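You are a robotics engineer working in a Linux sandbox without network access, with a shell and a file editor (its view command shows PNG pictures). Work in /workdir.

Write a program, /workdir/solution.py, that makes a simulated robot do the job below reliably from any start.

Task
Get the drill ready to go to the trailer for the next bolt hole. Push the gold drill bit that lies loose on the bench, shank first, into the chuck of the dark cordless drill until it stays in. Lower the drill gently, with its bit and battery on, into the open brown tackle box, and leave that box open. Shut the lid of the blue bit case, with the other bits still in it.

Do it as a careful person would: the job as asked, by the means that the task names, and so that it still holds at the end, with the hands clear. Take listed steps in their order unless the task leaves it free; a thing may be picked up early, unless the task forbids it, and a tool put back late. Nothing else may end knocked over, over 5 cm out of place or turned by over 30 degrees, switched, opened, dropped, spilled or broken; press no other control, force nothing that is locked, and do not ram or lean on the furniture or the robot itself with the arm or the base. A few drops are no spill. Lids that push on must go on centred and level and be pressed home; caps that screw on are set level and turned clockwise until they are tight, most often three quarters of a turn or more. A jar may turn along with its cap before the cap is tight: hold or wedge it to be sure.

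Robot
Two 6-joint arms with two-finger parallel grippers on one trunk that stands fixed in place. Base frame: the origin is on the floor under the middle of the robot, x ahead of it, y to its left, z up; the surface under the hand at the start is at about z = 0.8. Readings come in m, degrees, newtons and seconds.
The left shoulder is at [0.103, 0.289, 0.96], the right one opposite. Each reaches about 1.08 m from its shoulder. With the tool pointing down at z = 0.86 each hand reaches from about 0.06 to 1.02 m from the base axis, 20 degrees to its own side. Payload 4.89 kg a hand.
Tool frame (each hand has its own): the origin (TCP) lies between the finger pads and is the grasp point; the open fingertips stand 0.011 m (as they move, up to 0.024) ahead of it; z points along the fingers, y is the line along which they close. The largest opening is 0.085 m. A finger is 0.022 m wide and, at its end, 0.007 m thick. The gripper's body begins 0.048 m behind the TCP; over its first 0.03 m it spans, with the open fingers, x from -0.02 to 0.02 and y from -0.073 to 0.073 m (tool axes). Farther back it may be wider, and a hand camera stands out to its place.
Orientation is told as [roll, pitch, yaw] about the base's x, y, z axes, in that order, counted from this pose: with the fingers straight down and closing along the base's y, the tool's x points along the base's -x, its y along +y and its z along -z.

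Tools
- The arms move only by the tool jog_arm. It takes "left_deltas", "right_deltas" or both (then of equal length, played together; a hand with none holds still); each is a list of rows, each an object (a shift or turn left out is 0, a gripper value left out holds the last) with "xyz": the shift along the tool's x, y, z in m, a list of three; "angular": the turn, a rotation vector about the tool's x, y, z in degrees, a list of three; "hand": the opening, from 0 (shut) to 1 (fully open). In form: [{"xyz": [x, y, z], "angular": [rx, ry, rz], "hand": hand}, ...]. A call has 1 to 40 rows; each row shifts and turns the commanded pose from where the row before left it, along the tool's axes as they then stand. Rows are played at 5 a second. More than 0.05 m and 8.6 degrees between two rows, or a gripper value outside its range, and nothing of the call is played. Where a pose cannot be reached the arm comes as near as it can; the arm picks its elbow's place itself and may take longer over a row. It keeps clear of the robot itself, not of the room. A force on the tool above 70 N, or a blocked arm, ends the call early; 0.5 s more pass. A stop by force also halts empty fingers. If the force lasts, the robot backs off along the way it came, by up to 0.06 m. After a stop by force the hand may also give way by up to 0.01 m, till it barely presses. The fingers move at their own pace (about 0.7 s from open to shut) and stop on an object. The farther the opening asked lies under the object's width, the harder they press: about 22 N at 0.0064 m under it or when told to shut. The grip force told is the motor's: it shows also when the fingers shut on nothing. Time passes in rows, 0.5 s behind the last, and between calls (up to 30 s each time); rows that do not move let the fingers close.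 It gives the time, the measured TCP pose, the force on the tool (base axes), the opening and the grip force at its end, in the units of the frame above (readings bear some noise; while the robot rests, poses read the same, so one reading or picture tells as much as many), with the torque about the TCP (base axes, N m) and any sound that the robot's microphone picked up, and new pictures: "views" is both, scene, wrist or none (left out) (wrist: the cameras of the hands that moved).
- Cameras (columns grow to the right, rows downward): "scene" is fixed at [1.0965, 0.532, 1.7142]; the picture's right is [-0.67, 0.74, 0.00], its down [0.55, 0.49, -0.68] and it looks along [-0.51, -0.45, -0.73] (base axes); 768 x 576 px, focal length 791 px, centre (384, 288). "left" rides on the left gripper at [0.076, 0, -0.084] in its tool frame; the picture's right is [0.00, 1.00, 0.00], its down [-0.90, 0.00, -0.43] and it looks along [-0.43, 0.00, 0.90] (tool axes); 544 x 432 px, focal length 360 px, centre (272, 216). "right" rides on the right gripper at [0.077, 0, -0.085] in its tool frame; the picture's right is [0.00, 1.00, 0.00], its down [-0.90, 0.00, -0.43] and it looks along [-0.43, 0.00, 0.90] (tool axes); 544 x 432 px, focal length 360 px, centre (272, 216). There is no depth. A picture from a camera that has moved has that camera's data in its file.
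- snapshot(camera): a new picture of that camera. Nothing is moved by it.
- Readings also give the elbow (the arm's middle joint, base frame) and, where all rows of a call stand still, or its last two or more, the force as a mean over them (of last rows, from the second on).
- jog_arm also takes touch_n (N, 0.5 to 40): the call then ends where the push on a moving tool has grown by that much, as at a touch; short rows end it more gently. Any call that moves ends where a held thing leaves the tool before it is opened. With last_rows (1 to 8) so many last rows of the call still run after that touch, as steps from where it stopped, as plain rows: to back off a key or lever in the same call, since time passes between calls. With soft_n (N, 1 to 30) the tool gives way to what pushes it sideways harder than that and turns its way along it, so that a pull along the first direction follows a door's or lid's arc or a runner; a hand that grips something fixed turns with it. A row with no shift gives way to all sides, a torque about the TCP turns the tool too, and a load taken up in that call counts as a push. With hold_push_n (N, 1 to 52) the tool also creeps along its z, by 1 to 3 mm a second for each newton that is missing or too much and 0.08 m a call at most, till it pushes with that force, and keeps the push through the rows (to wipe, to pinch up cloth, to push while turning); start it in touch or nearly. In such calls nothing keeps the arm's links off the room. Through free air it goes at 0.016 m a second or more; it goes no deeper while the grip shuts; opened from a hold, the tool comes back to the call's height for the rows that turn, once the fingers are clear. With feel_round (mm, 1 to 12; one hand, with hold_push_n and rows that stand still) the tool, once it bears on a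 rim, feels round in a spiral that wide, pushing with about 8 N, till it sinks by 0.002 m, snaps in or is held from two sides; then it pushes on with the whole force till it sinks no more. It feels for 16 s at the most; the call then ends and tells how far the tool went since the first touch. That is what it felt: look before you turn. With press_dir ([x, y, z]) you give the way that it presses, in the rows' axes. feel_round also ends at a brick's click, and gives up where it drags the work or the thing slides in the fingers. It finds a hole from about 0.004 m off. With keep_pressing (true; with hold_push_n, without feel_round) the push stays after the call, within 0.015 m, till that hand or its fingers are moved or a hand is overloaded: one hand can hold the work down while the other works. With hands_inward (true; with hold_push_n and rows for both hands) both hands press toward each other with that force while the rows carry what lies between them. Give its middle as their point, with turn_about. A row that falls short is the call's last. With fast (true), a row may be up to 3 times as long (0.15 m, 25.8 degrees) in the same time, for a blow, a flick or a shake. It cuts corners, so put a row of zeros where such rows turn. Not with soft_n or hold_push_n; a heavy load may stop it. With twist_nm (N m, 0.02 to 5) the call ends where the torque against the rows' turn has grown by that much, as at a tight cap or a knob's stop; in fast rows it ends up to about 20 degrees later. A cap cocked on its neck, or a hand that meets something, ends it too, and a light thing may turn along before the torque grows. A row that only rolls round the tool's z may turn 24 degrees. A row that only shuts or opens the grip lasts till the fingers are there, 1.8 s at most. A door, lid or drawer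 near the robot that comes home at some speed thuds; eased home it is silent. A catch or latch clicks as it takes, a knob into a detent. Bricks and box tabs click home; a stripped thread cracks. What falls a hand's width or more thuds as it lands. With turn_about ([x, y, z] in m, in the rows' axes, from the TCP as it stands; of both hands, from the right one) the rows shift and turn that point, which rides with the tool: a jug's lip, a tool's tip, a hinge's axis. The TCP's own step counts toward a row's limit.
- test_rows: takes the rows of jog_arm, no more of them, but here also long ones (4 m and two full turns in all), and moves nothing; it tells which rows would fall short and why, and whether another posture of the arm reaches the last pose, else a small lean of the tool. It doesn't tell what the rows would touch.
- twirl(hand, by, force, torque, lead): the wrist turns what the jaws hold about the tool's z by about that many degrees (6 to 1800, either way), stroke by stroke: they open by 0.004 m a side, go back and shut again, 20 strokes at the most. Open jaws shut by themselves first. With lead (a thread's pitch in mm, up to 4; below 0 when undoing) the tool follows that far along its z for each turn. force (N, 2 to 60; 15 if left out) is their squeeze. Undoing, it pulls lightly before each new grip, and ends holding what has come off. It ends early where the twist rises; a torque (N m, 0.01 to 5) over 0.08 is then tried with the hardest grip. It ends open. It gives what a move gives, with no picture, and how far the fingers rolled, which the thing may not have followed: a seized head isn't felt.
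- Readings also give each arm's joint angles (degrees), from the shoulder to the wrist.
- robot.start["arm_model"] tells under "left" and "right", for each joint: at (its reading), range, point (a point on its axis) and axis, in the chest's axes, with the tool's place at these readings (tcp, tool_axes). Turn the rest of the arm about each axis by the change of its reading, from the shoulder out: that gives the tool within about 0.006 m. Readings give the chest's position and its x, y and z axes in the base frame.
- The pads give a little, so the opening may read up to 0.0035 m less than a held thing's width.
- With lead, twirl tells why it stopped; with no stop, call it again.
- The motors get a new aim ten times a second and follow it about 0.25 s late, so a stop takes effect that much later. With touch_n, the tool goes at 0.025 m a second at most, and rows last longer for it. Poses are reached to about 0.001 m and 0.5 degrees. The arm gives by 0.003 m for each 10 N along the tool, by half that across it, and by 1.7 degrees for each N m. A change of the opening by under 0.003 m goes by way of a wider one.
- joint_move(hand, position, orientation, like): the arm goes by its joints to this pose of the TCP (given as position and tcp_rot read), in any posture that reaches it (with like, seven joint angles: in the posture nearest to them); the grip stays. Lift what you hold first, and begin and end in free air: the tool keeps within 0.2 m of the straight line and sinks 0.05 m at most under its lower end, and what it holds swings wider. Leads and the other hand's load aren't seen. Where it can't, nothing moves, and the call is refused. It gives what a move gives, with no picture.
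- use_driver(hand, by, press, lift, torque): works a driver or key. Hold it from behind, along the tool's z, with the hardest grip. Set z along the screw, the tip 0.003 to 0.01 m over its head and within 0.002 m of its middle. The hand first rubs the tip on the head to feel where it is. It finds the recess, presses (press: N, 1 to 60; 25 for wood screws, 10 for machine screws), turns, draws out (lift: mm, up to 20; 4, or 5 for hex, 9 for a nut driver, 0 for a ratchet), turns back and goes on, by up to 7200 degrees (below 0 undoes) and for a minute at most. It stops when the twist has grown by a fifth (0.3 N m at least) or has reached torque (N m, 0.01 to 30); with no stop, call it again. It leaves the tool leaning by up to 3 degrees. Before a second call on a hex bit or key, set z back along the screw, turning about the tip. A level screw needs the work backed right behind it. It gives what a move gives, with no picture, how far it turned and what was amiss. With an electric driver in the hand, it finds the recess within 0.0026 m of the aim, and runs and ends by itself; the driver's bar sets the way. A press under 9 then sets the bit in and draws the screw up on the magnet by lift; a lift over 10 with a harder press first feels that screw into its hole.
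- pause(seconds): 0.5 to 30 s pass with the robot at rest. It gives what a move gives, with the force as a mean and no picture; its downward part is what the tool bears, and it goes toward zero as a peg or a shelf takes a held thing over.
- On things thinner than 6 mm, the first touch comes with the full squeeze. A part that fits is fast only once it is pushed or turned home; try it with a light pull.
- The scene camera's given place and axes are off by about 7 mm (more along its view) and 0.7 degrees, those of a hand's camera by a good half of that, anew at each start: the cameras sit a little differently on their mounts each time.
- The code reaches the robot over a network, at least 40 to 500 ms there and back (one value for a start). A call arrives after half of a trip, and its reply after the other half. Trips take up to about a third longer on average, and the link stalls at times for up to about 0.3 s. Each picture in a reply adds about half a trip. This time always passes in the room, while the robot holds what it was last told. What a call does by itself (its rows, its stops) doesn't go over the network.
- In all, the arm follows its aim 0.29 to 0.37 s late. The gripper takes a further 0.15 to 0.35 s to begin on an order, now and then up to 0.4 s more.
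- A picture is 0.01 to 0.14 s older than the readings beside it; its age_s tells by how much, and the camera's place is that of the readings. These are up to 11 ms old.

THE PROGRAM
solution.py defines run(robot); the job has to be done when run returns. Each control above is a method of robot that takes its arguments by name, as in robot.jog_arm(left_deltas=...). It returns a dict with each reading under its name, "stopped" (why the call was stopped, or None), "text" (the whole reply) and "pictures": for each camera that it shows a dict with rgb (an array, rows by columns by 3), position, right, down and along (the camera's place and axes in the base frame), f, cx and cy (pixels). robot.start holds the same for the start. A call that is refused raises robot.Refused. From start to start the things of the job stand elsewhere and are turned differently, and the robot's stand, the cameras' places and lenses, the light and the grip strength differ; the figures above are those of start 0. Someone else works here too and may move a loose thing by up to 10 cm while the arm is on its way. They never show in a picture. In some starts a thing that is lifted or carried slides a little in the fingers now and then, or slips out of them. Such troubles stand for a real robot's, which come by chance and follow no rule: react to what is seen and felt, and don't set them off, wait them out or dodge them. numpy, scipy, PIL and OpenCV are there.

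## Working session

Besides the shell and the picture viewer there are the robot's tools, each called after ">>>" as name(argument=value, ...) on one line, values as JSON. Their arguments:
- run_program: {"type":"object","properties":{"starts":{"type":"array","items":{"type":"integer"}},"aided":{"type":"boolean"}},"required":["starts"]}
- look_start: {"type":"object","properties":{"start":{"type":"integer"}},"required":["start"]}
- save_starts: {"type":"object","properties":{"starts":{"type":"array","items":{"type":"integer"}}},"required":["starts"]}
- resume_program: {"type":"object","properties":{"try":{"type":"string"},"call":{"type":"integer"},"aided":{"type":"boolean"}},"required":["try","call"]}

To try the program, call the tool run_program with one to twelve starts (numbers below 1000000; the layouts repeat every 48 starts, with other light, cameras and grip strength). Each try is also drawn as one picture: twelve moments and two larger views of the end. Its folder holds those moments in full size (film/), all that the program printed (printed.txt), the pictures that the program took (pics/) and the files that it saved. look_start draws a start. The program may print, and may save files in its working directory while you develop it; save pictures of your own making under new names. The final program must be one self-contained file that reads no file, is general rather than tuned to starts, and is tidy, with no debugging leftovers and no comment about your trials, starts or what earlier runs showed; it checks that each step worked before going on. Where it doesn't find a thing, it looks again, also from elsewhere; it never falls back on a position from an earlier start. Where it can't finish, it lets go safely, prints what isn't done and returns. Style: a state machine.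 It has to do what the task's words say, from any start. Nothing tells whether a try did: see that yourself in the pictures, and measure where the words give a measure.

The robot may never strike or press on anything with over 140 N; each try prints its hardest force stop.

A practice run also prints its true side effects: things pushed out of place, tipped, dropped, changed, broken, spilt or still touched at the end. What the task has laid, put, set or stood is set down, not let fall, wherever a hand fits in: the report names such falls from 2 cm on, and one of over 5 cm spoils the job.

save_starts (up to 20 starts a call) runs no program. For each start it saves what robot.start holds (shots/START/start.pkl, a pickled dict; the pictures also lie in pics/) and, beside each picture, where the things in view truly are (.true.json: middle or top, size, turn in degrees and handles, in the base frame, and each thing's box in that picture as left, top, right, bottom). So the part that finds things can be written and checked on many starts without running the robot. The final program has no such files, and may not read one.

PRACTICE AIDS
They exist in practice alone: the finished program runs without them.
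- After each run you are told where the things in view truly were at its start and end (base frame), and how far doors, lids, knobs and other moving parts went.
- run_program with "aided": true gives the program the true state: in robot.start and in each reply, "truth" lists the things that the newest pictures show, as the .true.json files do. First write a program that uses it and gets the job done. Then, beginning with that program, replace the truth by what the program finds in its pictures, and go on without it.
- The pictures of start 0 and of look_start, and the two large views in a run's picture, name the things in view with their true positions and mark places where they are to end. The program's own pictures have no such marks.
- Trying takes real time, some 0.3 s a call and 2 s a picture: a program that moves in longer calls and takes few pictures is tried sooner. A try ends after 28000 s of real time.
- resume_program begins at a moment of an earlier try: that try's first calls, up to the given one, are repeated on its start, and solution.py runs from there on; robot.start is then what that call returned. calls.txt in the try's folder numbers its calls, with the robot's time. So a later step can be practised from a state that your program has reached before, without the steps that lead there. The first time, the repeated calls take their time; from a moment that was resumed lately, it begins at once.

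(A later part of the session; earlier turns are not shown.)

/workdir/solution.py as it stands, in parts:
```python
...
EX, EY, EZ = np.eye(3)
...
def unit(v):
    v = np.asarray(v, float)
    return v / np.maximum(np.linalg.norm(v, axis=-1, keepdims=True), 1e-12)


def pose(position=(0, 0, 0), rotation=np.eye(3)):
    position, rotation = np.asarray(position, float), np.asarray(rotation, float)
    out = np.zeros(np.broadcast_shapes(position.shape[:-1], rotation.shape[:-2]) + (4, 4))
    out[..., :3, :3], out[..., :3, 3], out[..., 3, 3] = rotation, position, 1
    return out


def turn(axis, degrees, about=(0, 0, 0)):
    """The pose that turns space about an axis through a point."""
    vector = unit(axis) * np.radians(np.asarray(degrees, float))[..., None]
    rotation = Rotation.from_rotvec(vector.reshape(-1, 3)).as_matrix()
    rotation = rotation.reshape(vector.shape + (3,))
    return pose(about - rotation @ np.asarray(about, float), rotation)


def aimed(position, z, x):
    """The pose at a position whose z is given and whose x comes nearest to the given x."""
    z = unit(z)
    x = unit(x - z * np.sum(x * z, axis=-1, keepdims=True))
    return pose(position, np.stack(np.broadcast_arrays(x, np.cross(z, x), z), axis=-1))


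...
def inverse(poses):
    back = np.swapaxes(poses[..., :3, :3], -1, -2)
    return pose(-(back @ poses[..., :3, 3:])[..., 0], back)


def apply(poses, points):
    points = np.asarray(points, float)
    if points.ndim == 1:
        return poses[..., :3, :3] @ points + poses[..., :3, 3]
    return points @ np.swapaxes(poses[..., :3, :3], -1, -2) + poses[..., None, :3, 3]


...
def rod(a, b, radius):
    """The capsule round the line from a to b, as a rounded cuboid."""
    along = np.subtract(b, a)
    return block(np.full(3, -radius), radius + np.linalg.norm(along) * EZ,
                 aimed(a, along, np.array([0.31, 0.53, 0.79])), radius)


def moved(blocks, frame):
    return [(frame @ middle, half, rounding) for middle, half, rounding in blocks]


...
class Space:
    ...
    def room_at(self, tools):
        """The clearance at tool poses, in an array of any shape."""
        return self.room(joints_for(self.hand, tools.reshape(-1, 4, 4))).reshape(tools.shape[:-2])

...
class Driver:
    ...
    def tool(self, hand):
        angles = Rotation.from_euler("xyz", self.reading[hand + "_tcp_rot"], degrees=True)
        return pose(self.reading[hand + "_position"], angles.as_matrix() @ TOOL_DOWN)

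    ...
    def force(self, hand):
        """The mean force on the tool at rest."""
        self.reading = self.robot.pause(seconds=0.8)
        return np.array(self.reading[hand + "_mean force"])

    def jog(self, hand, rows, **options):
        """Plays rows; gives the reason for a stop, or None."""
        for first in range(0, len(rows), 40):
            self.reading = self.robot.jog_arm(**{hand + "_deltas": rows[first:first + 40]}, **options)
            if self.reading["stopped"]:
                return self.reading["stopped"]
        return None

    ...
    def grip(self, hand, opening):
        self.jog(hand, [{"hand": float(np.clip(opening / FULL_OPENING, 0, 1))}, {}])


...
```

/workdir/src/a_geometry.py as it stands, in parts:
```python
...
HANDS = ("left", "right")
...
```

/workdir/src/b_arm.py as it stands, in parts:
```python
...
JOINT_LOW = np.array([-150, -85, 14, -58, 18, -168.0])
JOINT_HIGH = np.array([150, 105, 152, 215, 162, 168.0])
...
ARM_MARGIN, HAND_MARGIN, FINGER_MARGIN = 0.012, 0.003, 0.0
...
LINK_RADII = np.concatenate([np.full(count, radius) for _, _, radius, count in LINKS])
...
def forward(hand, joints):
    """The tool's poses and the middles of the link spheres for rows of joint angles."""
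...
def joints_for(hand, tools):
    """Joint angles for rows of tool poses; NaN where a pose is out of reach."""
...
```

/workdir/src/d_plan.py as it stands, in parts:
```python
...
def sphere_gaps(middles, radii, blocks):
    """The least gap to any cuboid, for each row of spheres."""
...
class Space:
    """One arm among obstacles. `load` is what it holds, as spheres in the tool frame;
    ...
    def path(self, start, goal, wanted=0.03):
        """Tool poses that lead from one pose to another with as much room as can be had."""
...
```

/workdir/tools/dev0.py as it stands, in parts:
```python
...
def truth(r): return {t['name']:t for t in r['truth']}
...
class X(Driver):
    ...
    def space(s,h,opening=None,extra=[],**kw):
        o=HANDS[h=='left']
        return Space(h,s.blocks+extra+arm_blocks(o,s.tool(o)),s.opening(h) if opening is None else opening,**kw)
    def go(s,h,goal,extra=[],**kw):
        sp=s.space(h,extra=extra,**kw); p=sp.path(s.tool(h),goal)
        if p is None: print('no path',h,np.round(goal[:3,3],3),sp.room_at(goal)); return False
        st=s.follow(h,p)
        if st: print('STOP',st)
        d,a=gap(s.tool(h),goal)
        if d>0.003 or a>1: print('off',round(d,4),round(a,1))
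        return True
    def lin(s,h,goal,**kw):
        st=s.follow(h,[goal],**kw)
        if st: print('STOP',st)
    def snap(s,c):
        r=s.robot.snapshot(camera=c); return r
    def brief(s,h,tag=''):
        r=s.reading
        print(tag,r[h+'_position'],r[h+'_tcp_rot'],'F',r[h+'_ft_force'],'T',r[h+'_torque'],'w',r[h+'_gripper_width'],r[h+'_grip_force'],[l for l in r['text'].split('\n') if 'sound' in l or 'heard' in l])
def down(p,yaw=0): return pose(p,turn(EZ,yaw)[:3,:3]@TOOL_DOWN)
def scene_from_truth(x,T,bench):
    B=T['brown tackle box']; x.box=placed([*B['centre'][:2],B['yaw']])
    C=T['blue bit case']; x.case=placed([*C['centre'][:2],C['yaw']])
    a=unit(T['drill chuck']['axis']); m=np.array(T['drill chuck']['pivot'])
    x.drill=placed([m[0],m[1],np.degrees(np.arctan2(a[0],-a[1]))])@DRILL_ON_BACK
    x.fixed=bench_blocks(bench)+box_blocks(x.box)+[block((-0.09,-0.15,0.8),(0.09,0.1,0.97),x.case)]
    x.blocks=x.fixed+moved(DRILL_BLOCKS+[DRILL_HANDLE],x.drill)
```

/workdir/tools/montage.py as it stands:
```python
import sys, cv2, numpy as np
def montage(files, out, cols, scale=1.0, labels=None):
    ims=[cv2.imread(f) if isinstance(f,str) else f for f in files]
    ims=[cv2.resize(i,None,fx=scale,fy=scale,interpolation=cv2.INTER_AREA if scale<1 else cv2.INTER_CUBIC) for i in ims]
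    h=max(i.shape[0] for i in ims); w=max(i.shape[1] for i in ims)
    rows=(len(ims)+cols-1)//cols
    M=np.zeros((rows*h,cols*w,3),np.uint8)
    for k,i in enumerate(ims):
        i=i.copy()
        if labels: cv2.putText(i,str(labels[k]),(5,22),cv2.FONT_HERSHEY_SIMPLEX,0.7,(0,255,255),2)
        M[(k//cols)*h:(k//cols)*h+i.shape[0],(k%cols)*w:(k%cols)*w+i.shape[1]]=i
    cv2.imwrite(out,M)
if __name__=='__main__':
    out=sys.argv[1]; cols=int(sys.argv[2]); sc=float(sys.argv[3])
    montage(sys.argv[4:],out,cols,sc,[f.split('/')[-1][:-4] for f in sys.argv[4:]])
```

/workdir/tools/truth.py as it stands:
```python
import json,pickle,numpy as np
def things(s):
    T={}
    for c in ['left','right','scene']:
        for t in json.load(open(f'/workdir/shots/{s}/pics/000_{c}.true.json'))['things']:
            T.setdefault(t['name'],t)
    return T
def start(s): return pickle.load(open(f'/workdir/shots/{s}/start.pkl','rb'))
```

>>> resume_program(try="runs/008_start2", call=30, aided=true)

```text
start 2: the program ran to its end; ended at 265 s after 131 calls; force stops 0; side effects: none; picture: runs/010_start2/film.png
truly, at the start (base frame, m): drill chuck middle [0.611, 0.008, 0.948], turned to -0.0 degrees (shut 0.0, open 360.0); black cordless drill middle [0.643, 0.02, 0.86], turned 111.0 degrees; blue bit case lid middle [0.702, 0.316, 0.888], turned to 112.0 degrees (shut 0.0, open 112.0); drill speed switch middle [0.557, -0.012, 0.891], slid to 0.0 (shut 0.0, open 0.01); drill clutch ring middle [0.6, 0.004, 0.913], turned to 0.0 degrees (shut 0.0, open 120.0); drill trigger middle [0.642, 0.02, 0.886], slid to -0.0 (shut 0.0, open 0.008); drill direction switch middle [0.618, 0.016, 0.873], slid to 0.005 (shut -0.005, open 0.005); large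 drill bit middle [0.47, -0.045, 0.805], turned -135.0 degrees; thickest drill bit middle [0.736, 0.203, 0.809], turned -135.0 degrees; thick drill bit middle [0.759, 0.219, 0.808], turned -135.0 degrees; brown tackle box middle [0.828, -0.241, 0.895], turned -41.0 degrees; drill battery middle [0.761, 0.065, 0.864], turned 111.0 degrees; blue bit case middle [0.776, 0.243, 0.811], turned -135.0 degrees; medium drill bit middle [0.785, 0.233, 0.807], turned -135.0 degrees; thin drill bit middle [0.807, 0.251, 0.806], turned -135.0 degrees; tackle box lid middle [0.932, -0.332, 1.136], turned to 98.0 degrees (shut 0.0, open 98.0)
truly, at the end (base frame, m): drill chuck middle [0.611, 0.008, 0.948], turned to -0.0 degrees (shut 0.0, open 360.0); black cordless drill middle [0.643, 0.02, 0.86], turned 111.0 degrees; blue bit case lid middle [0.702, 0.316, 0.888], turned to 112.0 degrees (shut 0.0, open 112.0); large drill bit middle [0.653, 0.021, 1.067], turned 67.0 degrees; drill clutch ring middle [0.6, 0.004, 0.913], turned to 0.0 degrees (shut 0.0, open 120.0); drill trigger middle [0.642, 0.02, 0.886], slid to -0.0 (shut 0.0, open 0.008); drill direction switch middle [0.618, 0.017, 0.873], slid to 0.005 (shut -0.005, open 0.005); drill battery middle [0.761, 0.065, 0.864], turned 111.0 degrees; thickest drill bit middle [0.736, 0.203, 0.809], turned -135.0 degrees; blue bit case latch middle [0.809, 0.155, 0.818], slid to 0.0 (shut 0.0, open 0.022); thick drill bit middle [0.759, 0.219, 0.808], turned -135.0 degrees; medium drill bit middle [0.785, 0.233, 0.807], turned -135.0 degrees; blue bit case middle [0.776, 0.243, 0.811], turned -135.0 degrees; brown tackle box middle [0.828, -0.241, 0.895], turned -41.0 degrees; thin drill bit middle [0.807, 0.251, 0.806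], turned -135.0 degrees
truly, parts that move: drill chuck turns from 0 (shut) to 360 (open) degrees: -0 at the start, -0 to -0 on the way, -0 at the end; blue bit case lid turns from 0 (shut) to 112 (open) degrees: 112 at the start, 112 to 112 on the way, 112 at the end; drill speed switch slides from 0 (shut) to 10 (open) mm: 0 at the start, 0 to 0 on the way, 0 at the end; drill clutch ring turns from 0 (shut) to 120 (open) degrees: 0 at the start, 0 to 0 on the way, 0 at the end; drill trigger slides from 0 (shut) to 8 (open) mm: -0 at the start, -0 to -0 on the way, -0 at the end; drill direction switch slides from -5 (shut) to 5 (open) mm: 5 at the start, 5 to 5 on the way, 5 at the end; tackle box lid turns from 0 (shut) to 98 (open) degrees: 98 at the start, 98 to 98 on the way, 98 at the end; blue bit case latch slides from 0 (shut) to 22 (open) mm: 0 at the start, 0 to 0 on the way, 0 at the end

push 1.5
-19.5:0.0 | -21.2:-0.6 | -22.2:-0.6 | -22.7:1.9 | 
pull
-22.0:-0.3 | -20.3:-0.5 | -18.9:-0.5 | -17.2:-0.4 | -15.8:-0.2 | -13.9:-0.4 | -12.6:-0.7 | -11.7:-0.5 | -10.7:-0.5 | -8.4:-0.4 | 
push 4
-8.4:-0.4 | -9.9:-0.5 | -11.0:-0.4 | -12.2:-0.4 | -13.4:-0.2 | -14.7:-0.3 | -16.3:-0.4 | -17.6:-0.4 | -18.7:-0.6 | -19.9:-0.3 | -21.7:-0.2 | -21.7:-0.2 | 
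pull
-19.6:-0.6 | -18.6:-0.3 | -17.7:-0.5 | -15.8:-0.7 | -14.3:-0.4 | -12.9:-0.1 | -12.2:-0.3 | -9.7:-0.5 | -7.5:-0.5 | -7.1:-0.5 | -5.4:-0.2 | -3.7:-0.2 | 
push 7
-4.6:0.0 | -6.1:-0.3 | -7.3:-0.3 | -8.6:-0.5 | -9.8:-0.6 | -11.0:-0.6 | -12.1:-0.4 | -13.4:-0.4 | -14.2:-0.6 | -16.7:-0.4 | -17.2:-0.7 | -19.3:-0.2 | 
pull
-17.2:-0.3 | -16.0:-0.6 | -14.2:-0.4 | -12.2:-0.4 | -11.5:-0.3 | -10.2:-0.3 | -8.5:-0.5 | -6.8:-0.4 | -6.0:-0.2 | -4.1:-0.3 | -2.2:-0.4 | -1.1:-0.2 | 0.9:-0.3 | 
push 11
-0.4:-0.6 | -2.8:-0.4 | -2.8:-0.3 | -4.1:-0.5 | -4.1:-0.3 | -6.4:-0.5 | -6.4:-0.4 | -8.3:-0.4 | -9.7:-0.4 | -11.2:-0.6 | -11.2:-0.6 | -12.8:-0.3 | 
pull
-11.3:-0.4 | -9.3:-0.5 | -7.8:-0.4 | -6.5:-0.6 | -4.4:-0.3 | -3.5:-0.3 | -1.8:-0.3 | -0.1:-0.5 | 0.6:-0.3 | 2.0:-0.3 | 3.7:-0.5 | 5.8:-0.3 | 6.6:-0.4 | 9.0:-0.6 | 9.9:-0.4 | 
push 16
8.9:-0.2 | 7.7:-0.5 | 6.3:-0.3 | 5.1:-0.5 | 4.1:-0.3 | 2.6:-0.3 | 1.6:-0.3 | 0.6:-0.4 | -0.7:-0.4 | -2.1:-0.3 | -3.9:-0.7 | -5.5:-0.5 | 
pull
-3.8:-0.3 | -2.9:-0.5 | -0.8:-0.3 | 1.5:-0.0 | 3.0:-0.2 | 4.4:-0.5 | 5.8:-0.6 | 7.3:-0.5 | 8.4:-0.3 | 10.3:-0.3 | 11.3:-0.3 | 12.4:-0.7 | 15.2:-0.6 | 15.8:-0.4 | 17.7:-0.3 | 19.1:-0.5 | 21.1:-0.5 | 22.1:-0.3 | 23.9:-0.2 | 24.9:-0.1 | 26.3:-0.1 | 28.6:-0.6 | 30.4:-0.5 | 31.9:-0.5 | 33.2:-0.6 | 34.1:-0.5 | 36.1:-0.5 | 37.9:-0.5 | {'name': 'large drill bit', 'centre': [0.653, 0.021, 1.067], 'size': [0.009, 0.009, 0.116], 'yaw': 67.0, 'tilt': 21, 'foot_top_z': [1.011, 1.124]}
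```

```bash
cd /workdir; cat src/[a-e]_*.py tools/dev0.py > solution.py; cat >> solution.py <<'EOF'
def run(robot):
    x=X(robot); h='left'
    T={'brown tackle box':{'centre':[0.828,-0.241],'yaw':-41},'blue bit case':{'centre':[0.776,0.243],'yaw':-135},'drill chuck':{'axis':[0.302,0.116,0.946],'pivot':[0.62,0.011,0.976]}}
    scene_from_truth(x,T,[0.252,0.086,45])
    held=aimed([0.0701,0.0001,0.0589],[-0.907,-0.0015,-0.421],EZ)
    known=set(l.split(':')[0] for l in robot.start['text'].split('\n'))
    def step(d):
        x.jog(h,[{'xyz':(-held[:3,2]*d).tolist()},{},{},{}])
        e=apply(inverse(x.drill)@x.tool(h)@held,[0,0,0])
        F=x.drill[:3,:3].T@(np.array(x.reading[h+'_mean force']))
        print('%.1f:%.1f'%(e[2]*1000,F[2]),*[l for l in x.reading['text'].split('\n') if l.split(':')[0] not in known],end=' | ')
        return F[2],e[2]
    for lim in (3.5,6,9,13,17):
        print('\npush',lim)
        for k in range(20):
            if step(0.001)[0]>lim: break
        print('\npull')
        for k in range(20):
            f,e=step(-0.0015)
            if f<-6 or e>-0.019: break
        if f<-6: break
    if f<-6: step(0.003)
    x.grip(h,0.04)
    x.lin(h,x.tool(h)@pose((0,0,-0.06)))
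    print(truth(x.snap(h)).get('large drill bit'))
    bit=moved([rod((0,0,0),(0,0,0.094),0.0045)],x.drill)
    x.blocks+=bit
    x.grip(h,0.056)
    C=[(gam,flip,x.drill@pose((0,-0.095,-0.114))@turn(EY,gam)@turn(EX,-(10 if flip==0 else 7))@aimed((0,0,0),-EZ,-EY)@turn(EZ,flip)@pose((0,0,-0.008))) for gam in (-35,35) for flip in (0,180)]
    room=[float(x.space(h).room_at(c[2])) for c in C]; print(room)
    gam,flip,G=C[np.argmax(room)]
    if not x.go(h,G@pose((0,0,-0.08))): return
    x.snap(h)
    x.lin(h,G,step=0.01); x.brief(h,'at'); x.snap(h)
    x.grip(h,0); x.brief(h,'shut')
    print(truth(x.snap(h)).get('drill chuck'))
    for dz in (0.01,0.02):
        x.lin(h,pose(EZ*dz)@x.tool(h),step=0.005); print(x.force(h)); x.brief(h,'lift')
        print(truth(x.snap('scene')).get('drill chuck'))
    print(np.round(inverse(x.drill)@G,3).tolist())
EOF
```

```text
(no output)
```

>>> resume_program(try="runs/008_start2", call=30, aided=true)

```text
start 2: the program ran to its end; ended at 202 s after 92 calls; force stops 0; side effects: none; picture: runs/011_start2/film.png
truly, at the start (base frame, m): drill chuck middle [0.611, 0.008, 0.948], turned to -0.0 degrees (shut 0.0, open 360.0); black cordless drill middle [0.643, 0.02, 0.86], turned 111.0 degrees; blue bit case lid middle [0.702, 0.316, 0.888], turned to 112.0 degrees (shut 0.0, open 112.0); drill speed switch middle [0.557, -0.012, 0.891], slid to 0.0 (shut 0.0, open 0.01); drill clutch ring middle [0.6, 0.004, 0.913], turned to 0.0 degrees (shut 0.0, open 120.0); drill trigger middle [0.642, 0.02, 0.886], slid to -0.0 (shut 0.0, open 0.008); drill direction switch middle [0.618, 0.016, 0.873], slid to 0.005 (shut -0.005, open 0.005); large drill bit middle [0.47, -0.045, 0.805], turned -135.0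 degrees; thickest drill bit middle [0.736, 0.203, 0.809], turned -135.0 degrees; thick drill bit middle [0.759, 0.219, 0.808], turned -135.0 degrees; brown tackle box middle [0.828, -0.241, 0.895], turned -41.0 degrees; drill battery middle [0.761, 0.065, 0.864], turned 111.0 degrees; blue bit case middle [0.776, 0.243, 0.811], turned -135.0 degrees; medium drill bit middle [0.785, 0.233, 0.807], turned -135.0 degrees; thin drill bit middle [0.807, 0.251, 0.806], turned -135.0 degrees; tackle box lid middle [0.932, -0.332, 1.136], turned to 98.0 degrees (shut 0.0, open 98.0)
truly, at the end (base frame, m): drill chuck middle [0.62, 0.001, 0.948], turned to -0.2 degrees (shut 0.0, open 360.0); black cordless drill middle [0.651, 0.015, 0.86], turned 113.0 degrees; blue bit case lid middle [0.702, 0.316, 0.888], turned to 112.0 degrees (shut 0.0, open 112.0); large drill bit middle [0.639, 0.009, 1.01], turned 70.0 degrees; drill clutch ring middle [0.608, -0.004, 0.913], turned to 0.0 degrees (shut 0.0, open 120.0); drill trigger middle [0.65, 0.014, 0.886], slid to -0.0 (shut 0.0, open 0.008); drill direction switch middle [0.626, 0.009, 0.873], slid to 0.005 (shut -0.005, open 0.005); drill battery middle [0.767, 0.064, 0.864], turned 113.0 degrees; thickest drill bit middle [0.736, 0.203, 0.809], turned -135.0 degrees; blue bit case latch middle [0.809, 0.155, 0.818], slid to 0.0 (shut 0.0, open 0.022); thick drill bit middle [0.759, 0.219, 0.808], turned -135.0 degrees; medium drill bit middle [0.785, 0.233, 0.807], turned -135.0 degrees; blue bit case middle [0.776, 0.243, 0.811], turned -135.0 degrees; thin drill bit middle [0.807, 0.251, 0.806], turned -135.0 degrees; brown tackle box middle [0.828, -0.241, 0.895], turned -41.0 degrees
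truly, parts that move: drill chuck turns from 0 (shut) to 360 (open) degrees: -0 at the start, -0.2 to -0 on the way, -0.2 at the end; blue bit case lid turns from 0 (shut) to 112 (open) degrees: 112 at the start, 112 to 112 on the way, 112 at the end; drill speed switch slides from 0 (shut) to 10 (open) mm: 0 at the start, 0 to 0 on the way, 0 at the end; drill clutch ring turns from 0 (shut) to 120 (open) degrees: 0 at the start, 0 to 0 on the way, 0 at the end; drill trigger slides from 0 (shut) to 8 (open) mm: -0 at the start, -0 to -0 on the way, -0 at the end; drill direction switch slides from -5 (shut) to 5 (open) mm: 5 at the start, 5 to 5 on the way, 5 at the end; tackle box lid turns from 0 (shut) to 98 (open) degrees: 98 at the start, 98 to 98 on the way, 98 at the end; blue bit case latch slides from 0 (shut) to 22 (open) mm: 0 at the start, 0 to 0 on the way, 0 at the end

push 3.5
-19.5:0.0 | -20.5:-0.6 | -21.3:-0.6 | -22.4:-0.4 | -22.7:1.5 | -22.7:3.7 | 
pull
-22.6:1.1 | -21.0:-0.5 | -19.9:-0.5 | -17.9:-0.5 | 
push 6
-18.8:-0.4 | -21.0:-0.2 | -22.2:-0.5 | -22.8:0.5 | -22.8:-0.0 | -22.9:2.3 | -22.9:5.0 | -23.0:7.2 | 
pull
-22.7:3.2 | -22.1:-0.4 | -22.1:-0.5 | -20.7:-0.5 | -18.6:-0.4 | 
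push 9
-20.0:-0.4 | -21.3:-0.4 | -21.2:-0.3 | -21.5:-0.2 | -22.4:-0.4 | -22.8:2.2 | -22.9:3.3 | -22.9:5.5 | -23.0:9.1 | 
pull
-22.9:7.3 | -22.9:3.1 | -21.7:-0.7 | -20.7:-0.9 | -18.8:-0.4 | 
push 13
-20.3:-0.5 | -21.2:-0.2 | -21.2:-0.6 | -22.7:-0.3 | -22.9:2.1 | -23.0:5.2 | -23.0:7.1 | -23.0:7.3 | -23.2:10.0 | -23.3:10.7 | -24.1:13.2 heard: snap | 
pull
-24.1:9.3 | -24.0:8.0 | -24.0:4.1 | -24.0:1.9 | -23.9:-2.1 | -23.6:-3.8 | -19.9:-2.4 stopped in row 4 (left hand): the held thing left the tool; the commanded pose is now the measured one | -18.7:-0.1 | 
push 17
-19.6:-0.1 | -20.5:0.1 | -21.8:-0.3 | -22.9:0.2 | -23.9:0.1 | -25.1:-0.1 | -25.9:-0.0 | -26.4:0.2 | -28.4:-0.0 | -29.6:-0.2 | -29.6:-0.1 | -29.4:0.2 | -31.8:-0.1 | -31.8:0.1 | -33.7:0.1 | -33.7:0.0 | -34.9:0.0 | -35.7:0.1 | -36.9:-0.4 | -37.0:0.1 | 
pull
-35.9:0.0 | -35.0:-0.2 | -32.8:0.1 | -31.9:0.1 | -29.5:0.0 | -28.7:0.2 | -26.7:0.1 | -25.8:-0.0 | -24.7:0.1 | -23.3:-0.2 | -21.3:0.1 | -18.8:0.2 | {'name': 'large drill bit', 'centre': [0.639, 0.009, 1.01], 'size': [0.009, 0.009, 0.116], 'yaw': 70.0, 'tilt': 19, 'foot_top_z': [0.953, 1.067]}
[-0.007286432147026063, -0.010639047056436535, -0.0020577877163887037, -0.0037716261446475996]
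no path left [0.66  0.079 0.909] -0.019697401463985444
```

```bash
cd /workdir; cat > tools/off.py <<'EOF'
import glob,sys
sys.path.insert(0,'/workdir/tools')
exec(''.join(open(f).read() for f in sorted(glob.glob('/workdir/src/[a-e]_*.py')))+open('/workdir/tools/dev0.py').read())
from truth import things,start
def why(sp,tool):
    j=joints_for(sp.hand,tool[None])
    if not np.all((j>=JOINT_LOW)&(j<=JOINT_HIGH)): return 'joints '+str(np.round(j[0]))
    t,L=forward(sp.hand,j); C=apply(t,sp.spheres[:,:3]); out=[]
    for k,b in enumerate(sp.blocks):
        for nm,P,R in (('link',L[:,3:],LINK_RADII[3:]+ARM_MARGIN),('hand',C,sp.spheres[:,3])):
            g=sphere_gaps(P[0][:,None],R[:,None],[b]); out.append((round(float(g.min()),4),nm,int(g.argmin()),k))
    return sorted(out)[:2]
EOF
cat > tools/t4.py <<'EOF'
from off import *
class Y: pass
for s,bench in ((2,[0.252,0.086,45]),(21,[0.252,0.086,45]),(37,[0.252,0.011,45]),(1,[0.252,0.086,45])):
    x=Y(); scene_from_truth(x,things(s),bench)
    for h in HANDS:
        sp=Space(h,x.blocks,0.056)
        for gam in (-45,-35,35,45):
            for flip in (0,180):
                G=x.drill@pose((0,-0.095,-0.114))@turn(EY,gam)@turn(EX,-8)@aimed((0,0,0),-EZ,-EY)@turn(EZ,flip)@pose((0,0,-0.008))
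                print(s,h,gam,flip,round(float(sp.room_at(G)),4),why(sp,G))
EOF
python3 tools/t4.py | head -48
```

```text
2 left -45 0 -0.0422 [(-0.0422, 'link', 29, 3), (0.0048, 'hand', 32, 0)]
2 left -45 180 -0.0422 [(-0.0422, 'link', 29, 3), (0.0048, 'hand', 21, 0)]
2 left -35 0 -0.0087 [(-0.0087, 'link', 29, 3), (0.0059, 'hand', 10, 20)]
2 left -35 180 -0.0087 [(-0.0087, 'link', 29, 3), (0.0072, 'hand', 21, 21)]
2 left 35 0 -0.0039 [(-0.0039, 'link', 20, 9), (-0.0026, 'hand', 10, 9)]
2 left 35 180 -0.0039 [(-0.0039, 'link', 20, 9), (0.0072, 'hand', 30, 21)]
2 left 45 0 -0.0337 [(-0.0337, 'link', 19, 1), (-0.0056, 'link', 21, 9)]
2 left 45 180 -0.0337 [(-0.0337, 'link', 19, 1), (-0.0056, 'link', 21, 9)]
2 right -45 0 -1.0 joints [  13.   47.   75.  108.   47. -178.]
2 right -45 180 -0.0422 [(-0.0422, 'link', 29, 3), (-0.0118, 'link', 19, 5)]
2 right -35 0 -1.0 joints [  15.   47.   72.  106.   56. -180.]
2 right -35 180 -0.0087 [(-0.0087, 'link', 29, 3), (0.0072, 'hand', 21, 21)]
2 right 35 0 -0.0026 [(-0.0026, 'hand', 10, 9), (0.0059, 'hand', 10, 20)]
2 right 35 180 0.0072 [(0.0072, 'hand', 30, 21), (0.0081, 'hand', 30, 0)]
2 right 45 0 -0.0054 [(-0.0054, 'hand', 10, 9), (-0.0003, 'link', 29, 9)]
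2 right 45 180 -0.0003 [(-0.0003, 'link', 29, 9), (0.0048, 'hand', 30, 0)]
21 left -45 0 -0.0099 [(-0.0099, 'link', 19, 10), (-0.0056, 'link', 19, 11)]
21 left -45 180 -0.0099 [(-0.0099, 'link', 19, 10), (-0.0056, 'link', 19, 11)]
21 left -35 0 0.0059 [(0.0059, 'hand', 10, 20), (0.0071, 'hand', 10, 18)]
21 left -35 180 0.0071 [(0.0071, 'link', 19, 10), (0.0072, 'hand', 21, 21)]
21 left 35 0 0.0059 [(0.0059, 'hand', 10, 20), (0.0071, 'hand', 10, 18)]
21 left 35 180 0.0072 [(0.0072, 'hand', 30, 21), (0.0081, 'hand', 30, 0)]
21 left 45 0 0.0034 [(0.0034, 'link', 30, 9), (0.0048, 'hand', 23, 0)]
21 left 45 180 0.0034 [(0.0034, 'link', 30, 9), (0.0048, 'hand', 30, 0)]
21 right -45 0 0.0048 [(0.0048, 'hand', 32, 0), (0.0065, 'hand', 32, 21)]
21 right -45 180 0.0048 [(0.0048, 'hand', 21, 0), (0.0065, 'hand', 21, 21)]
21 right -35 0 0.0059 [(0.0059, 'hand', 10, 20), (0.0071, 'hand', 10, 18)]
21 right -35 180 0.0072 [(0.0072, 'hand', 21, 21), (0.0081, 'hand', 21, 0)]
21 right 35 0 -1.0 joints [ 23.  nan  nan  nan  96. 120.]
21 right 35 180 -1.0 joints [ 23.  nan  nan  nan  96. -60.]
21 right 45 0 -1.0 joints [ 24.  nan  nan  nan 100. 119.]
21 right 45 180 -1.0 joints [ 24.  nan  nan  nan 100. -61.]
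37 left -45 0 -0.0443 [(-0.0443, 'link', 29, 3), (0.0005, 'hand', 0, 3)]
37 left -45 180 -0.0443 [(-0.0443, 'link', 29, 3), (0.0005, 'hand', 0, 3)]
37 left -35 0 -0.0144 [(-0.0144, 'link', 30, 3), (0.0059, 'hand', 10, 20)]
37 left -35 180 -0.0144 [(-0.0144, 'link', 30, 3), (0.0072, 'hand', 21, 21)]
37 left 35 0 -0.0116 [(-0.0116, 'link', 30, 9), (0.0005, 'hand', 10, 9)]
37 left 35 180 -0.0116 [(-0.0116, 'link', 30, 9), (0.0072, 'hand', 30, 21)]
37 left 45 0 -0.0358 [(-0.0358, 'link', 30, 9), (-0.0084, 'hand', 10, 9)]
37 left 45 180 -0.0358 [(-0.0358, 'link', 30, 9), (-0.0038, 'hand', 0, 9)]
37 right -45 0 -0.0443 [(-0.0443, 'link', 29, 3), (-0.0339, 'link', 25, 5)]
37 right -45 180 -0.0443 [(-0.0443, 'link', 29, 3), (-0.0339, 'link', 25, 5)]
37 right -35 0 -0.0144 [(-0.0144, 'link', 30, 3), (-0.0091, 'link', 22, 5)]
37 right -35 180 -0.0144 [(-0.0144, 'link', 30, 3), (-0.0091, 'link', 22, 5)]
37 right 35 0 -0.0116 [(-0.0116, 'link', 30, 9), (0.0005, 'hand', 10, 9)]
37 right 35 180 -0.0116 [(-0.0116, 'link', 30, 9), (0.0072, 'hand', 30, 21)]
37 right 45 0 -0.0358 [(-0.0358, 'link', 30, 9), (-0.0084, 'hand', 10, 9)]
37 right 45 180 -0.0358 [(-0.0358, 'link', 30, 9), (-0.0038, 'hand', 0, 9)]
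```

```bash
cd /workdir; cat src/[a-e]_*.py tools/dev0.py > solution.py; cat >> solution.py <<'EOF'
def run(robot):
    x=X(robot); h='left'; T=truth(robot.start)
    scene_from_truth(x,T,[0.252,0.086,45])
    x.go('right',down([0.25,-0.45,1.25]))
    def uv(u,v,z): return np.array([u-v,u+v,z*2**.5])/2**.5
    x.grip(h,0.03)
    for yaw,v in ((-45,-0.104-0.084),(135,-0.117-0.031)):
        x.go(h,down(uv(0.5,v,1.03),yaw)); x.lin(h,down(uv(0.5,v,0.90),yaw),step=0.02,touch_n=3)
        x.lin(h,down(uv(0.5,v,0.835),yaw),step=0.002,touch_n=3); x.brief(h,'touch')
        x.lin(h,down(uv(0.5,v,1.03),yaw))
    x.grip(h,0.058)
    gam=45
    G=x.drill@pose((0,-0.095,-0.114))@turn(EY,gam)@turn(EX,-7)@aimed((0,0,0),-EZ,-EY)@turn(EZ,180)@pose((0,0,-0.008))
    if not x.go(h,G@pose((0,0,-0.08))): return
    x.snap(h)
    x.lin(h,G,step=0.01); x.brief(h,'at'); x.snap(h)
    def rep():
        c=truth(x.snap('scene')); c.update(truth(x.snap(h))); print([(c[n]['centre'],c[n].get('axis'),c[n].get('yaw'),c[n].get('tilt')) for n in ('drill chuck','drill battery','black cordless drill') if n in c])
    rep()
    x.grip(h,0); x.brief(h,'shut'); rep()
    for dz in (0.01,0.03):
        x.lin(h,pose(EZ*dz)@x.tool(h),step=0.005); print(x.force(h)); x.brief(h,'lift'); rep()
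    D=x.tool(h)@inverse(G)@x.drill
    c=apply(D,(0,-0.095,-0.114)); ax=unit(D[:3,1]*(1,1,0))
    x.lin(h,pose(EZ*0.04)@x.tool(h)); c=c+EZ*0.04
    for k in range(3):
        x.lin(h,turn(ax,-30,c)@x.tool(h),angle=4); x.force(h); x.brief(h,'roll'); rep()
        print('pred',np.round((x.tool(h)@inverse(G)@x.drill)[:3,2],2),np.round(apply(x.tool(h)@inverse(G)@x.drill,(0,-0.18,-0.057)),3))
EOF
```

```text
(no output)
```

>>> run_program(starts=[21], aided=true)

```text
start 21: the program ran to its end; ended at 46 s after 11 calls; force stops 0; side effects: none; picture: runs/012_start21/film.png
truly, at the start (base frame, m): drill chuck middle [0.67, 0.02, 0.948], turned to -0.0 degrees (shut 0.0, open 360.0); black cordless drill middle [0.695, -0.004, 0.86], turned 46.0 degrees; blue bit case lid middle [0.702, 0.316, 0.888], turned to 112.0 degrees (shut 0.0, open 112.0); drill clutch ring middle [0.661, 0.028, 0.913], turned to 0.0 degrees (shut 0.0, open 120.0); drill trigger middle [0.694, -0.003, 0.886], slid to -0.0 (shut 0.0, open 0.008); drill speed switch middle [0.629, 0.06, 0.891], slid to 0.0 (shut 0.0, open 0.01); drill direction switch middle [0.68, 0.017, 0.873], slid to 0.005 (shut -0.005, open 0.005); drill battery middle [0.786, -0.092, 0.864], turned 46.0 degrees; large drill bit middle [0.47, -0.045, 0.805], turned -135.0 degrees; blue bit case middle [0.776, 0.243, 0.811], turned -135.0 degrees; thick drill bit middle [0.759, 0.219, 0.808], turned -135.0 degrees; thickest drill bit middle [0.736, 0.203, 0.809], turned -135.0 degrees; medium drill bit middle [0.785, 0.233, 0.807], turned -135.0 degrees; thin drill bit middle [0.807, 0.251, 0.806], turned -135.0 degrees; thinnest drill bit middle [0.83, 0.267, 0.806], turned -135.0 degrees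; brown tackle box middle [0.947, -0.222, 0.895], turned -50.0 degrees
truly, at the end (base frame, m): drill chuck middle [0.67, 0.02, 0.948], turned to -0.0 degrees (shut 0.0, open 360.0); black cordless drill middle [0.695, -0.004, 0.86], turned 46.0 degrees; blue bit case lid middle [0.702, 0.316, 0.888], turned to 112.0 degrees (shut 0.0, open 112.0); drill clutch ring middle [0.661, 0.028, 0.913], turned to 0.0 degrees (shut 0.0, open 120.0); drill direction switch middle [0.68, 0.017, 0.873], slid to 0.005 (shut -0.005, open 0.005); thickest drill bit middle [0.736, 0.203, 0.809], turned -135.0 degrees; large drill bit middle [0.47, -0.045, 0.805], turned -135.0 degrees; drill trigger middle [0.694, -0.003, 0.886], slid to -0.0 (shut 0.0, open 0.008); thick drill bit middle [0.759, 0.219, 0.808], turned -135.0 degrees; blue bit case middle [0.776, 0.243, 0.811], turned -135.0 degrees; medium drill bit middle [0.785, 0.233, 0.807], turned -135.0 degrees; thin drill bit middle [0.807, 0.251, 0.806], turned -135.0 degrees; blue bit case latch middle [0.809, 0.155, 0.818], slid to 0.0 (shut 0.0, open 0.022); thinnest drill bit middle [0.83, 0.267, 0.806], turned -135.0 degrees
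truly, parts that move: drill chuck turns from 0 (shut) to 360 (open) degrees: -0 at the start, -0 to -0 on the way, -0 at the end; blue bit case lid turns from 0 (shut) to 112 (open) degrees: 112 at the start, 112 to 112 on the way, 112 at the end; drill clutch ring turns from 0 (shut) to 120 (open) degrees: 0 at the start, 0 to 0 on the way, 0 at the end; drill trigger slides from 0 (shut) to 8 (open) mm: -0 at the start, -0 to -0 on the way, -0 at the end; drill speed switch slides from 0 (shut) to 10 (open) mm: 0 at the start, 0 to 0 on the way, 0 at the end; drill direction switch slides from -5 (shut) to 5 (open) mm: 5 at the start, 5 to 5 on the way, 5 at the end; blue bit case latch slides from 0 (shut) to 22 (open) mm: 0 at the start, 0 to 0 on the way, 0 at the end
STOP stopped in row 26 (left hand): the force on the tool changed by as much as was asked; the commanded pose now lies on the row's line, as far along as the tool got
touch [0.4863, 0.2212, 0.8565] [0.1, 0.2, -44.9] F [0.2, -0.7, 1.0] T [0.03, 0.03, 0.01] w 0.0298 0.2 []
STOP stopped in row 25 (left hand): the force on the tool changed by as much as was asked; the commanded pose now lies on the row's line, as far along as the tool got
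touch [0.458, 0.2478, 0.8568] [0.2, -0.3, 135.0] F [0.9, 0.5, 0.7] T [0.0, 0.0, 0.02] w 0.0298 0.0 []
no path left [0.765 0.015 0.899] -1.0
```

```bash
cd /workdir; cat src/[a-e]_*.py tools/dev0.py > solution.py; cat >> solution.py <<'EOF'
def run(robot):
    x=X(robot); T=truth(robot.start)
    scene_from_truth(x,T,[0.252,0.086,45])
    x.go('right',down([0.25,-0.45,1.25]))
    def rep():
        c=truth(x.snap('scene')); print('   ',[(c[n]['centre'],c[n].get('axis'),c[n].get('yaw'),c[n].get('tilt')) for n in ('drill chuck','drill battery','black cordless drill') if n in c])
    for h,gam,flip,beta in (('left',0,0,12),('right',-45,180,7)):
        x.grip(h,0.058)
        G=x.drill@pose((0,-0.098,-0.114))@turn(EY,gam)@turn(EX,-beta)@aimed((0,0,0),-EZ,-EY)@turn(EZ,flip)@pose((0,0,-0.011))
        up=x.drill[:3,2] if gam==0 else -G[:3,2]
        if not x.go(h,pose(up*0.12)@G): return
        x.snap(h)
        x.lin(h,G,step=0.01,touch_n=5); x.brief(h,'at'); x.snap(h)
        x.grip(h,0); x.brief(h,'shut'); rep()
        for dz in (0.01,0.03):
            x.lin(h,pose(EZ*dz)@x.tool(h),step=0.005); F=x.force(h); x.brief(h,'lift %s'%F); rep()
        D=x.tool(h)@inverse(G)@x.drill
        print('pred',np.round(D[:3,2],2),np.round(apply(D,(0,-0.18,-0.057)),3))
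        print('tcp in drill',np.round((inverse(x.drill)@G)[:3,3],3),'torque in drill',np.round(D[:3,:3].T@x.reading[h+'_torque'],2),'F',np.round(D[:3,:3].T@F,2))
        x.snap(h)
        if gam==0:
            x.lin(h,G,step=0.004); x.grip(h,0.058); rep(); x.lin(h,pose(up*0.12)@G); x.go(h,down([0.3,0.45,1.25]))
    c=apply(D,(0,-0.095,-0.114)); ax=unit(D[:3,1]*(1,1,0))
    x.lin(h,pose(EZ*0.04)@x.tool(h)); c=c+EZ*0.04
    for k in range(3):
        x.lin(h,turn(ax,30,c)@x.tool(h),angle=4); F=x.force(h); x.brief(h,'roll'); rep()
        D=x.tool(h)@inverse(G)@x.drill
        print('pred',np.round(D[:3,2],2),np.round(apply(D,(0,-0.18,-0.057)),3),'torque in drill',np.round(D[:3,:3].T@x.reading[h+'_torque'],2),'F',np.round(D[:3,:3].T@F,2))
EOF
```

```text
(no output)
```

>>> run_program(starts=[21], aided=true)

```text
start 21: the program ran to its end; ended at 78 s after 44 calls; force stops 0; side effects: none; picture: runs/013_start21/film.png
truly, at the start (base frame, m): drill chuck middle [0.67, 0.02, 0.948], turned to -0.0 degrees (shut 0.0, open 360.0); black cordless drill middle [0.695, -0.004, 0.86], turned 46.0 degrees; blue bit case lid middle [0.702, 0.316, 0.888], turned to 112.0 degrees (shut 0.0, open 112.0); drill clutch ring middle [0.661, 0.028, 0.913], turned to 0.0 degrees (shut 0.0, open 120.0); drill trigger middle [0.694, -0.003, 0.886], slid to -0.0 (shut 0.0, open 0.008); drill speed switch middle [0.629, 0.06, 0.891], slid to 0.0 (shut 0.0, open 0.01); drill direction switch middle [0.68, 0.017, 0.873], slid to 0.005 (shut -0.005, open 0.005); drill battery middle [0.786, -0.092, 0.864], turned 46.0 degrees; large drill bit middle [0.47, -0.045, 0.805], turned -135.0 degrees; blue bit case middle [0.776, 0.243, 0.811], turned -135.0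 degrees; thick drill bit middle [0.759, 0.219, 0.808], turned -135.0 degrees; thickest drill bit middle [0.736, 0.203, 0.809], turned -135.0 degrees; medium drill bit middle [0.785, 0.233, 0.807], turned -135.0 degrees; thin drill bit middle [0.807, 0.251, 0.806], turned -135.0 degrees; thinnest drill bit middle [0.83, 0.267, 0.806], turned -135.0 degrees; brown tackle box middle [0.947, -0.222, 0.895], turned -50.0 degrees
truly, at the end (base frame, m): drill chuck middle [0.671, 0.021, 0.948], turned to 0.0 degrees (shut 0.0, open 360.0); black cordless drill middle [0.696, -0.003, 0.86], turned 46.0 degrees; blue bit case lid middle [0.702, 0.316, 0.888], turned to 112.0 degrees (shut 0.0, open 112.0); drill trigger middle [0.695, -0.002, 0.886], slid to -0.0 (shut 0.0, open 0.008); drill clutch ring middle [0.662, 0.029, 0.913], turned to 0.0 degrees (shut 0.0, open 120.0); drill direction switch middle [0.681, 0.018, 0.873], slid to 0.005 (shut -0.005, open 0.005); drill battery middle [0.786, -0.091, 0.864], turned 46.0 degrees; blue bit case latch middle [0.809, 0.155, 0.818], slid to 0.0 (shut 0.0, open 0.022); large drill bit middle [0.47, -0.045, 0.805], turned -135.0 degrees; thickest drill bit middle [0.736, 0.203, 0.809], turned -135.0 degrees; brown tackle box middle [0.947, -0.222, 0.895], turned -50.0 degrees; thick drill bit middle [0.759, 0.219, 0.808], turned -135.0 degrees; medium drill bit middle [0.785, 0.233, 0.807], turned -135.0 degrees; blue bit case middle [0.776, 0.243, 0.811], turned -135.0 degrees; thin drill bit middle [0.807, 0.251, 0.806], turned -135.0 degrees; thinnest drill bit middle [0.83, 0.267, 0.806], turned -135.0 degrees
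truly, parts that move: drill chuck turns from 0 (shut) to 360 (open) degrees: -0 at the start, -0 to -0 on the way, 0 at the end; blue bit case lid turns from 0 (shut) to 112 (open) degrees: 112 at the start, 112 to 112 on the way, 112 at the end; drill clutch ring turns from 0 (shut) to 120 (open) degrees: 0 at the start, 0 to 0 on the way, 0 at the end; drill trigger slides from 0 (shut) to 8 (open) mm: -0 at the start, -0 to -0 on the way, -0 at the end; drill speed switch slides from 0 (shut) to 10 (open) mm: 0 at the start, 0 to 0 on the way, 0 at the end; drill direction switch slides from -5 (shut) to 5 (open) mm: 5 at the start, 5 to 5 on the way, 5 at the end; blue bit case latch slides from 0 (shut) to 22 (open) mm: 0 at the start, 0 to 0 on the way, 0 at the end
22, 0.95], None, None), ([0.787, -0.09, 0.864], None, 46.0, 19), ([0.696, -0.003, 0.86], None, 46.0, 19)]
STOP stopped in row 11 (right hand): the force on the tool changed by as much as was asked; the commanded pose now lies on the row's line, as far along as the tool got
at [0.6997, -0.0504, 0.8697] [43.9, 13.9, -48.6] F [1.0, 0.8, 2.2] T [0.02, -0.03, 0.03] w 0.0589 1.0 []
shut [0.7019, -0.0513, 0.8817] [45.3, 12.9, -48.3] F [6.4, -0.2, 24.7] T [0.16, -0.53, 0.15] w 0.0313 22.7 []
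    [([0.666, 0.018, 0.948], [0.2, -0.24, 0.95], None, None), ([0.783, -0.094, 0.865], None, 45.0, 18), ([0.693, -0.005, 0.86], None, 45.0, 18)]
STOP stopped in row 6 (right hand): the held thing left the tool; the commanded pose is now the measured one
lift [-0.47 -0.06  0.45] [0.7, -0.0542, 0.8874] [44.2, 13.6, -48.9] F [0.1, -0.6, 0.9] T [0.06, -0.01, 0.0] w 0.0001 13.2 []
    [([0.671, 0.021, 0.948], [0.23, -0.22, 0.95], None, None), ([0.786, -0.091, 0.864], None, 46.0, 19), ([0.695, -0.003, 0.86], None, 46.0, 19)]
lift [-0.01 -0.13 -0.03] [0.7008, -0.0544, 0.9171] [44.2, 13.6, -48.9] F [0.2, 0.0, 0.0] T [-0.01, -0.02, 0.0] w 0.0001 13.4 []
    [([0.671, 0.021, 0.948], [0.23, -0.22, 0.95], None, None), ([0.786, -0.091, 0.864], None, 46.0, 19), ([0.696, -0.003, 0.86], None, 46.0, 19)]
pred [ 0.22 -0.23  0.95] [ 0.774 -0.115  0.937]
tcp in drill [-0.008 -0.097 -0.106] torque in drill [-0.02 -0.01  0.  ] F [-0.1  -0.09 -0.  ]
roll [0.7028, -0.0513, 0.9598] [13.7, 9.2, -54.9] F [0.7, -0.8, -0.9] T [-0.02, 0.02, 0.03] w 0.0001 12.8 []
    [([0.671, 0.021, 0.948], [0.23, -0.22, 0.95], None, None), ([0.786, -0.091, 0.864], None, 46.0, 19), ([0.696, -0.003, 0.86], None, 46.0, 19)]
pred [0.55 0.12 0.82] [ 0.783 -0.105  0.974] torque in drill [-0.01  0.04  0.02] F [-0.1   0.13 -0.03]
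roll [0.7073, -0.0464, 0.9607] [-15.6, 2.6, -58.2] F [-0.9, 0.1, -0.3] T [-0.01, -0.01, 0.03] w 0.0001 12.9 []
    [([0.671, 0.021, 0.948], [0.23, -0.22, 0.95], None, None), ([0.786, -0.091, 0.864], None, 46.0, 19), ([0.696, -0.003, 0.86], None, 46.0, 19)]
pred [0.8  0.37 0.48] [ 0.79  -0.097  0.964] torque in drill [-0.03  0.    0.  ] F [0.13 0.   0.05]
roll [0.7089, -0.045, 0.9594] [-30.4, -1.4, -58.3] F [-1.0, -0.5, 0.3] T [0.0, -0.03, 0.01] w 0.0001 12.8 []
    [([0.671, 0.021, 0.948], [0.23, -0.22, 0.95], None, None), ([0.786, -0.091, 0.864], None, 46.0, 19), ([0.696, -0.003, 0.86], None, 46.0, 19)]
pred [0.86 0.44 0.25] [ 0.792 -0.095  0.958] torque in drill [-0.02 -0.03 -0.01] F [0.03 0.01 0.04]
```

```bash
cd /workdir; head -14 runs/013_start21/printed.txt | cut -c1-220; python3 tools/montage.py tmp/a.png 3 0.8 $(ls runs/013_start21/pics/*.png | sed -n 4,40p | grep -v scene)
```

```text
at [0.7192, -0.0243, 0.8463] [0.1, -6.8, 136.3] F [0.6, -0.7, 0.1] T [0.04, 0.01, 0.0] w 0.0586 0.1 []
shut [0.7186, -0.0253, 0.8466] [0.2, -6.9, 136.2] F [-0.5, -3.4, 0.3] T [-0.13, -0.1, 0.04] w 0.0427 22.6 []
    [([0.67, 0.02, 0.948], [0.23, -0.22, 0.95], None, None), ([0.787, -0.09, 0.864], None, 46.0, 19), ([0.695, -0.003, 0.86], None, 46.0, 19)]
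lift [  0.13   0.11 -12.39] [0.7192, -0.0244, 0.8553] [0.0, -7.0, 136.2] F [0.0, 0.2, -13.0] T [0.16, 0.17, 0.02] w 0.0427 23.2 []
    [([0.671, 0.022, 0.957], [0.23, -0.22, 0.95], None, None), ([0.787, -0.089, 0.872], None, 46.0, 19), ([0.696, -0.002, 0.868], None, 46.0, 19)]
lift [ -0.05   0.05 -12.93] [0.7187, -0.0241, 0.8859] [0.0, -7.0, 136.2] F [-0.6, -0.4, -12.1] T [0.18, 0.16, 0.0] w 0.0427 22.3 []
    [([0.671, 0.022, 0.988], [0.23, -0.22, 0.95], None, None), ([0.787, -0.089, 0.903], None, 46.0, 19), ([0.695, -0.002, 0.899], None, 46.0, 19)]
pred [ 0.23 -0.23  0.95] [ 0.787 -0.09   0.902]
tcp in drill [ 0.    -0.096 -0.103] torque in drill [ 0.24 -0.02  0.01] F [  0.    -4.14 -12.25]
    [([0.671, 0.021, 0.948], [0.23, -0.22, 0.95], None, None), ([0.787, -0.09, 0.864], None, 46.0, 19), ([0.696, -0.003, 0.86], None, 46.0, 19)]
STOP stopped in row 11 (right hand): the force on the tool changed by as much as was asked; the commanded pose now lies on the row's line, as far along as the tool got
at [0.6997, -0.0504, 0.8697] [43.9, 13.9, -48.6] F [1.0, 0.8, 2.2] T [0.02, -0.03, 0.03] w 0.0589 1.0 []
shut [0.7019, -0.0513, 0.8817] [45.3, 12.9, -48.3] F [6.4, -0.2, 24.7] T [0.16, -0.53, 0.15] w 0.0313 22.7 []
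    [([0.666, 0.018, 0.948], [0.2, -0.24, 0.95], None, None), ([0.783, -0.094, 0.865], None, 45.0, 18), ([0.693, -0.005, 0.86], None, 45.0, 18)]
```

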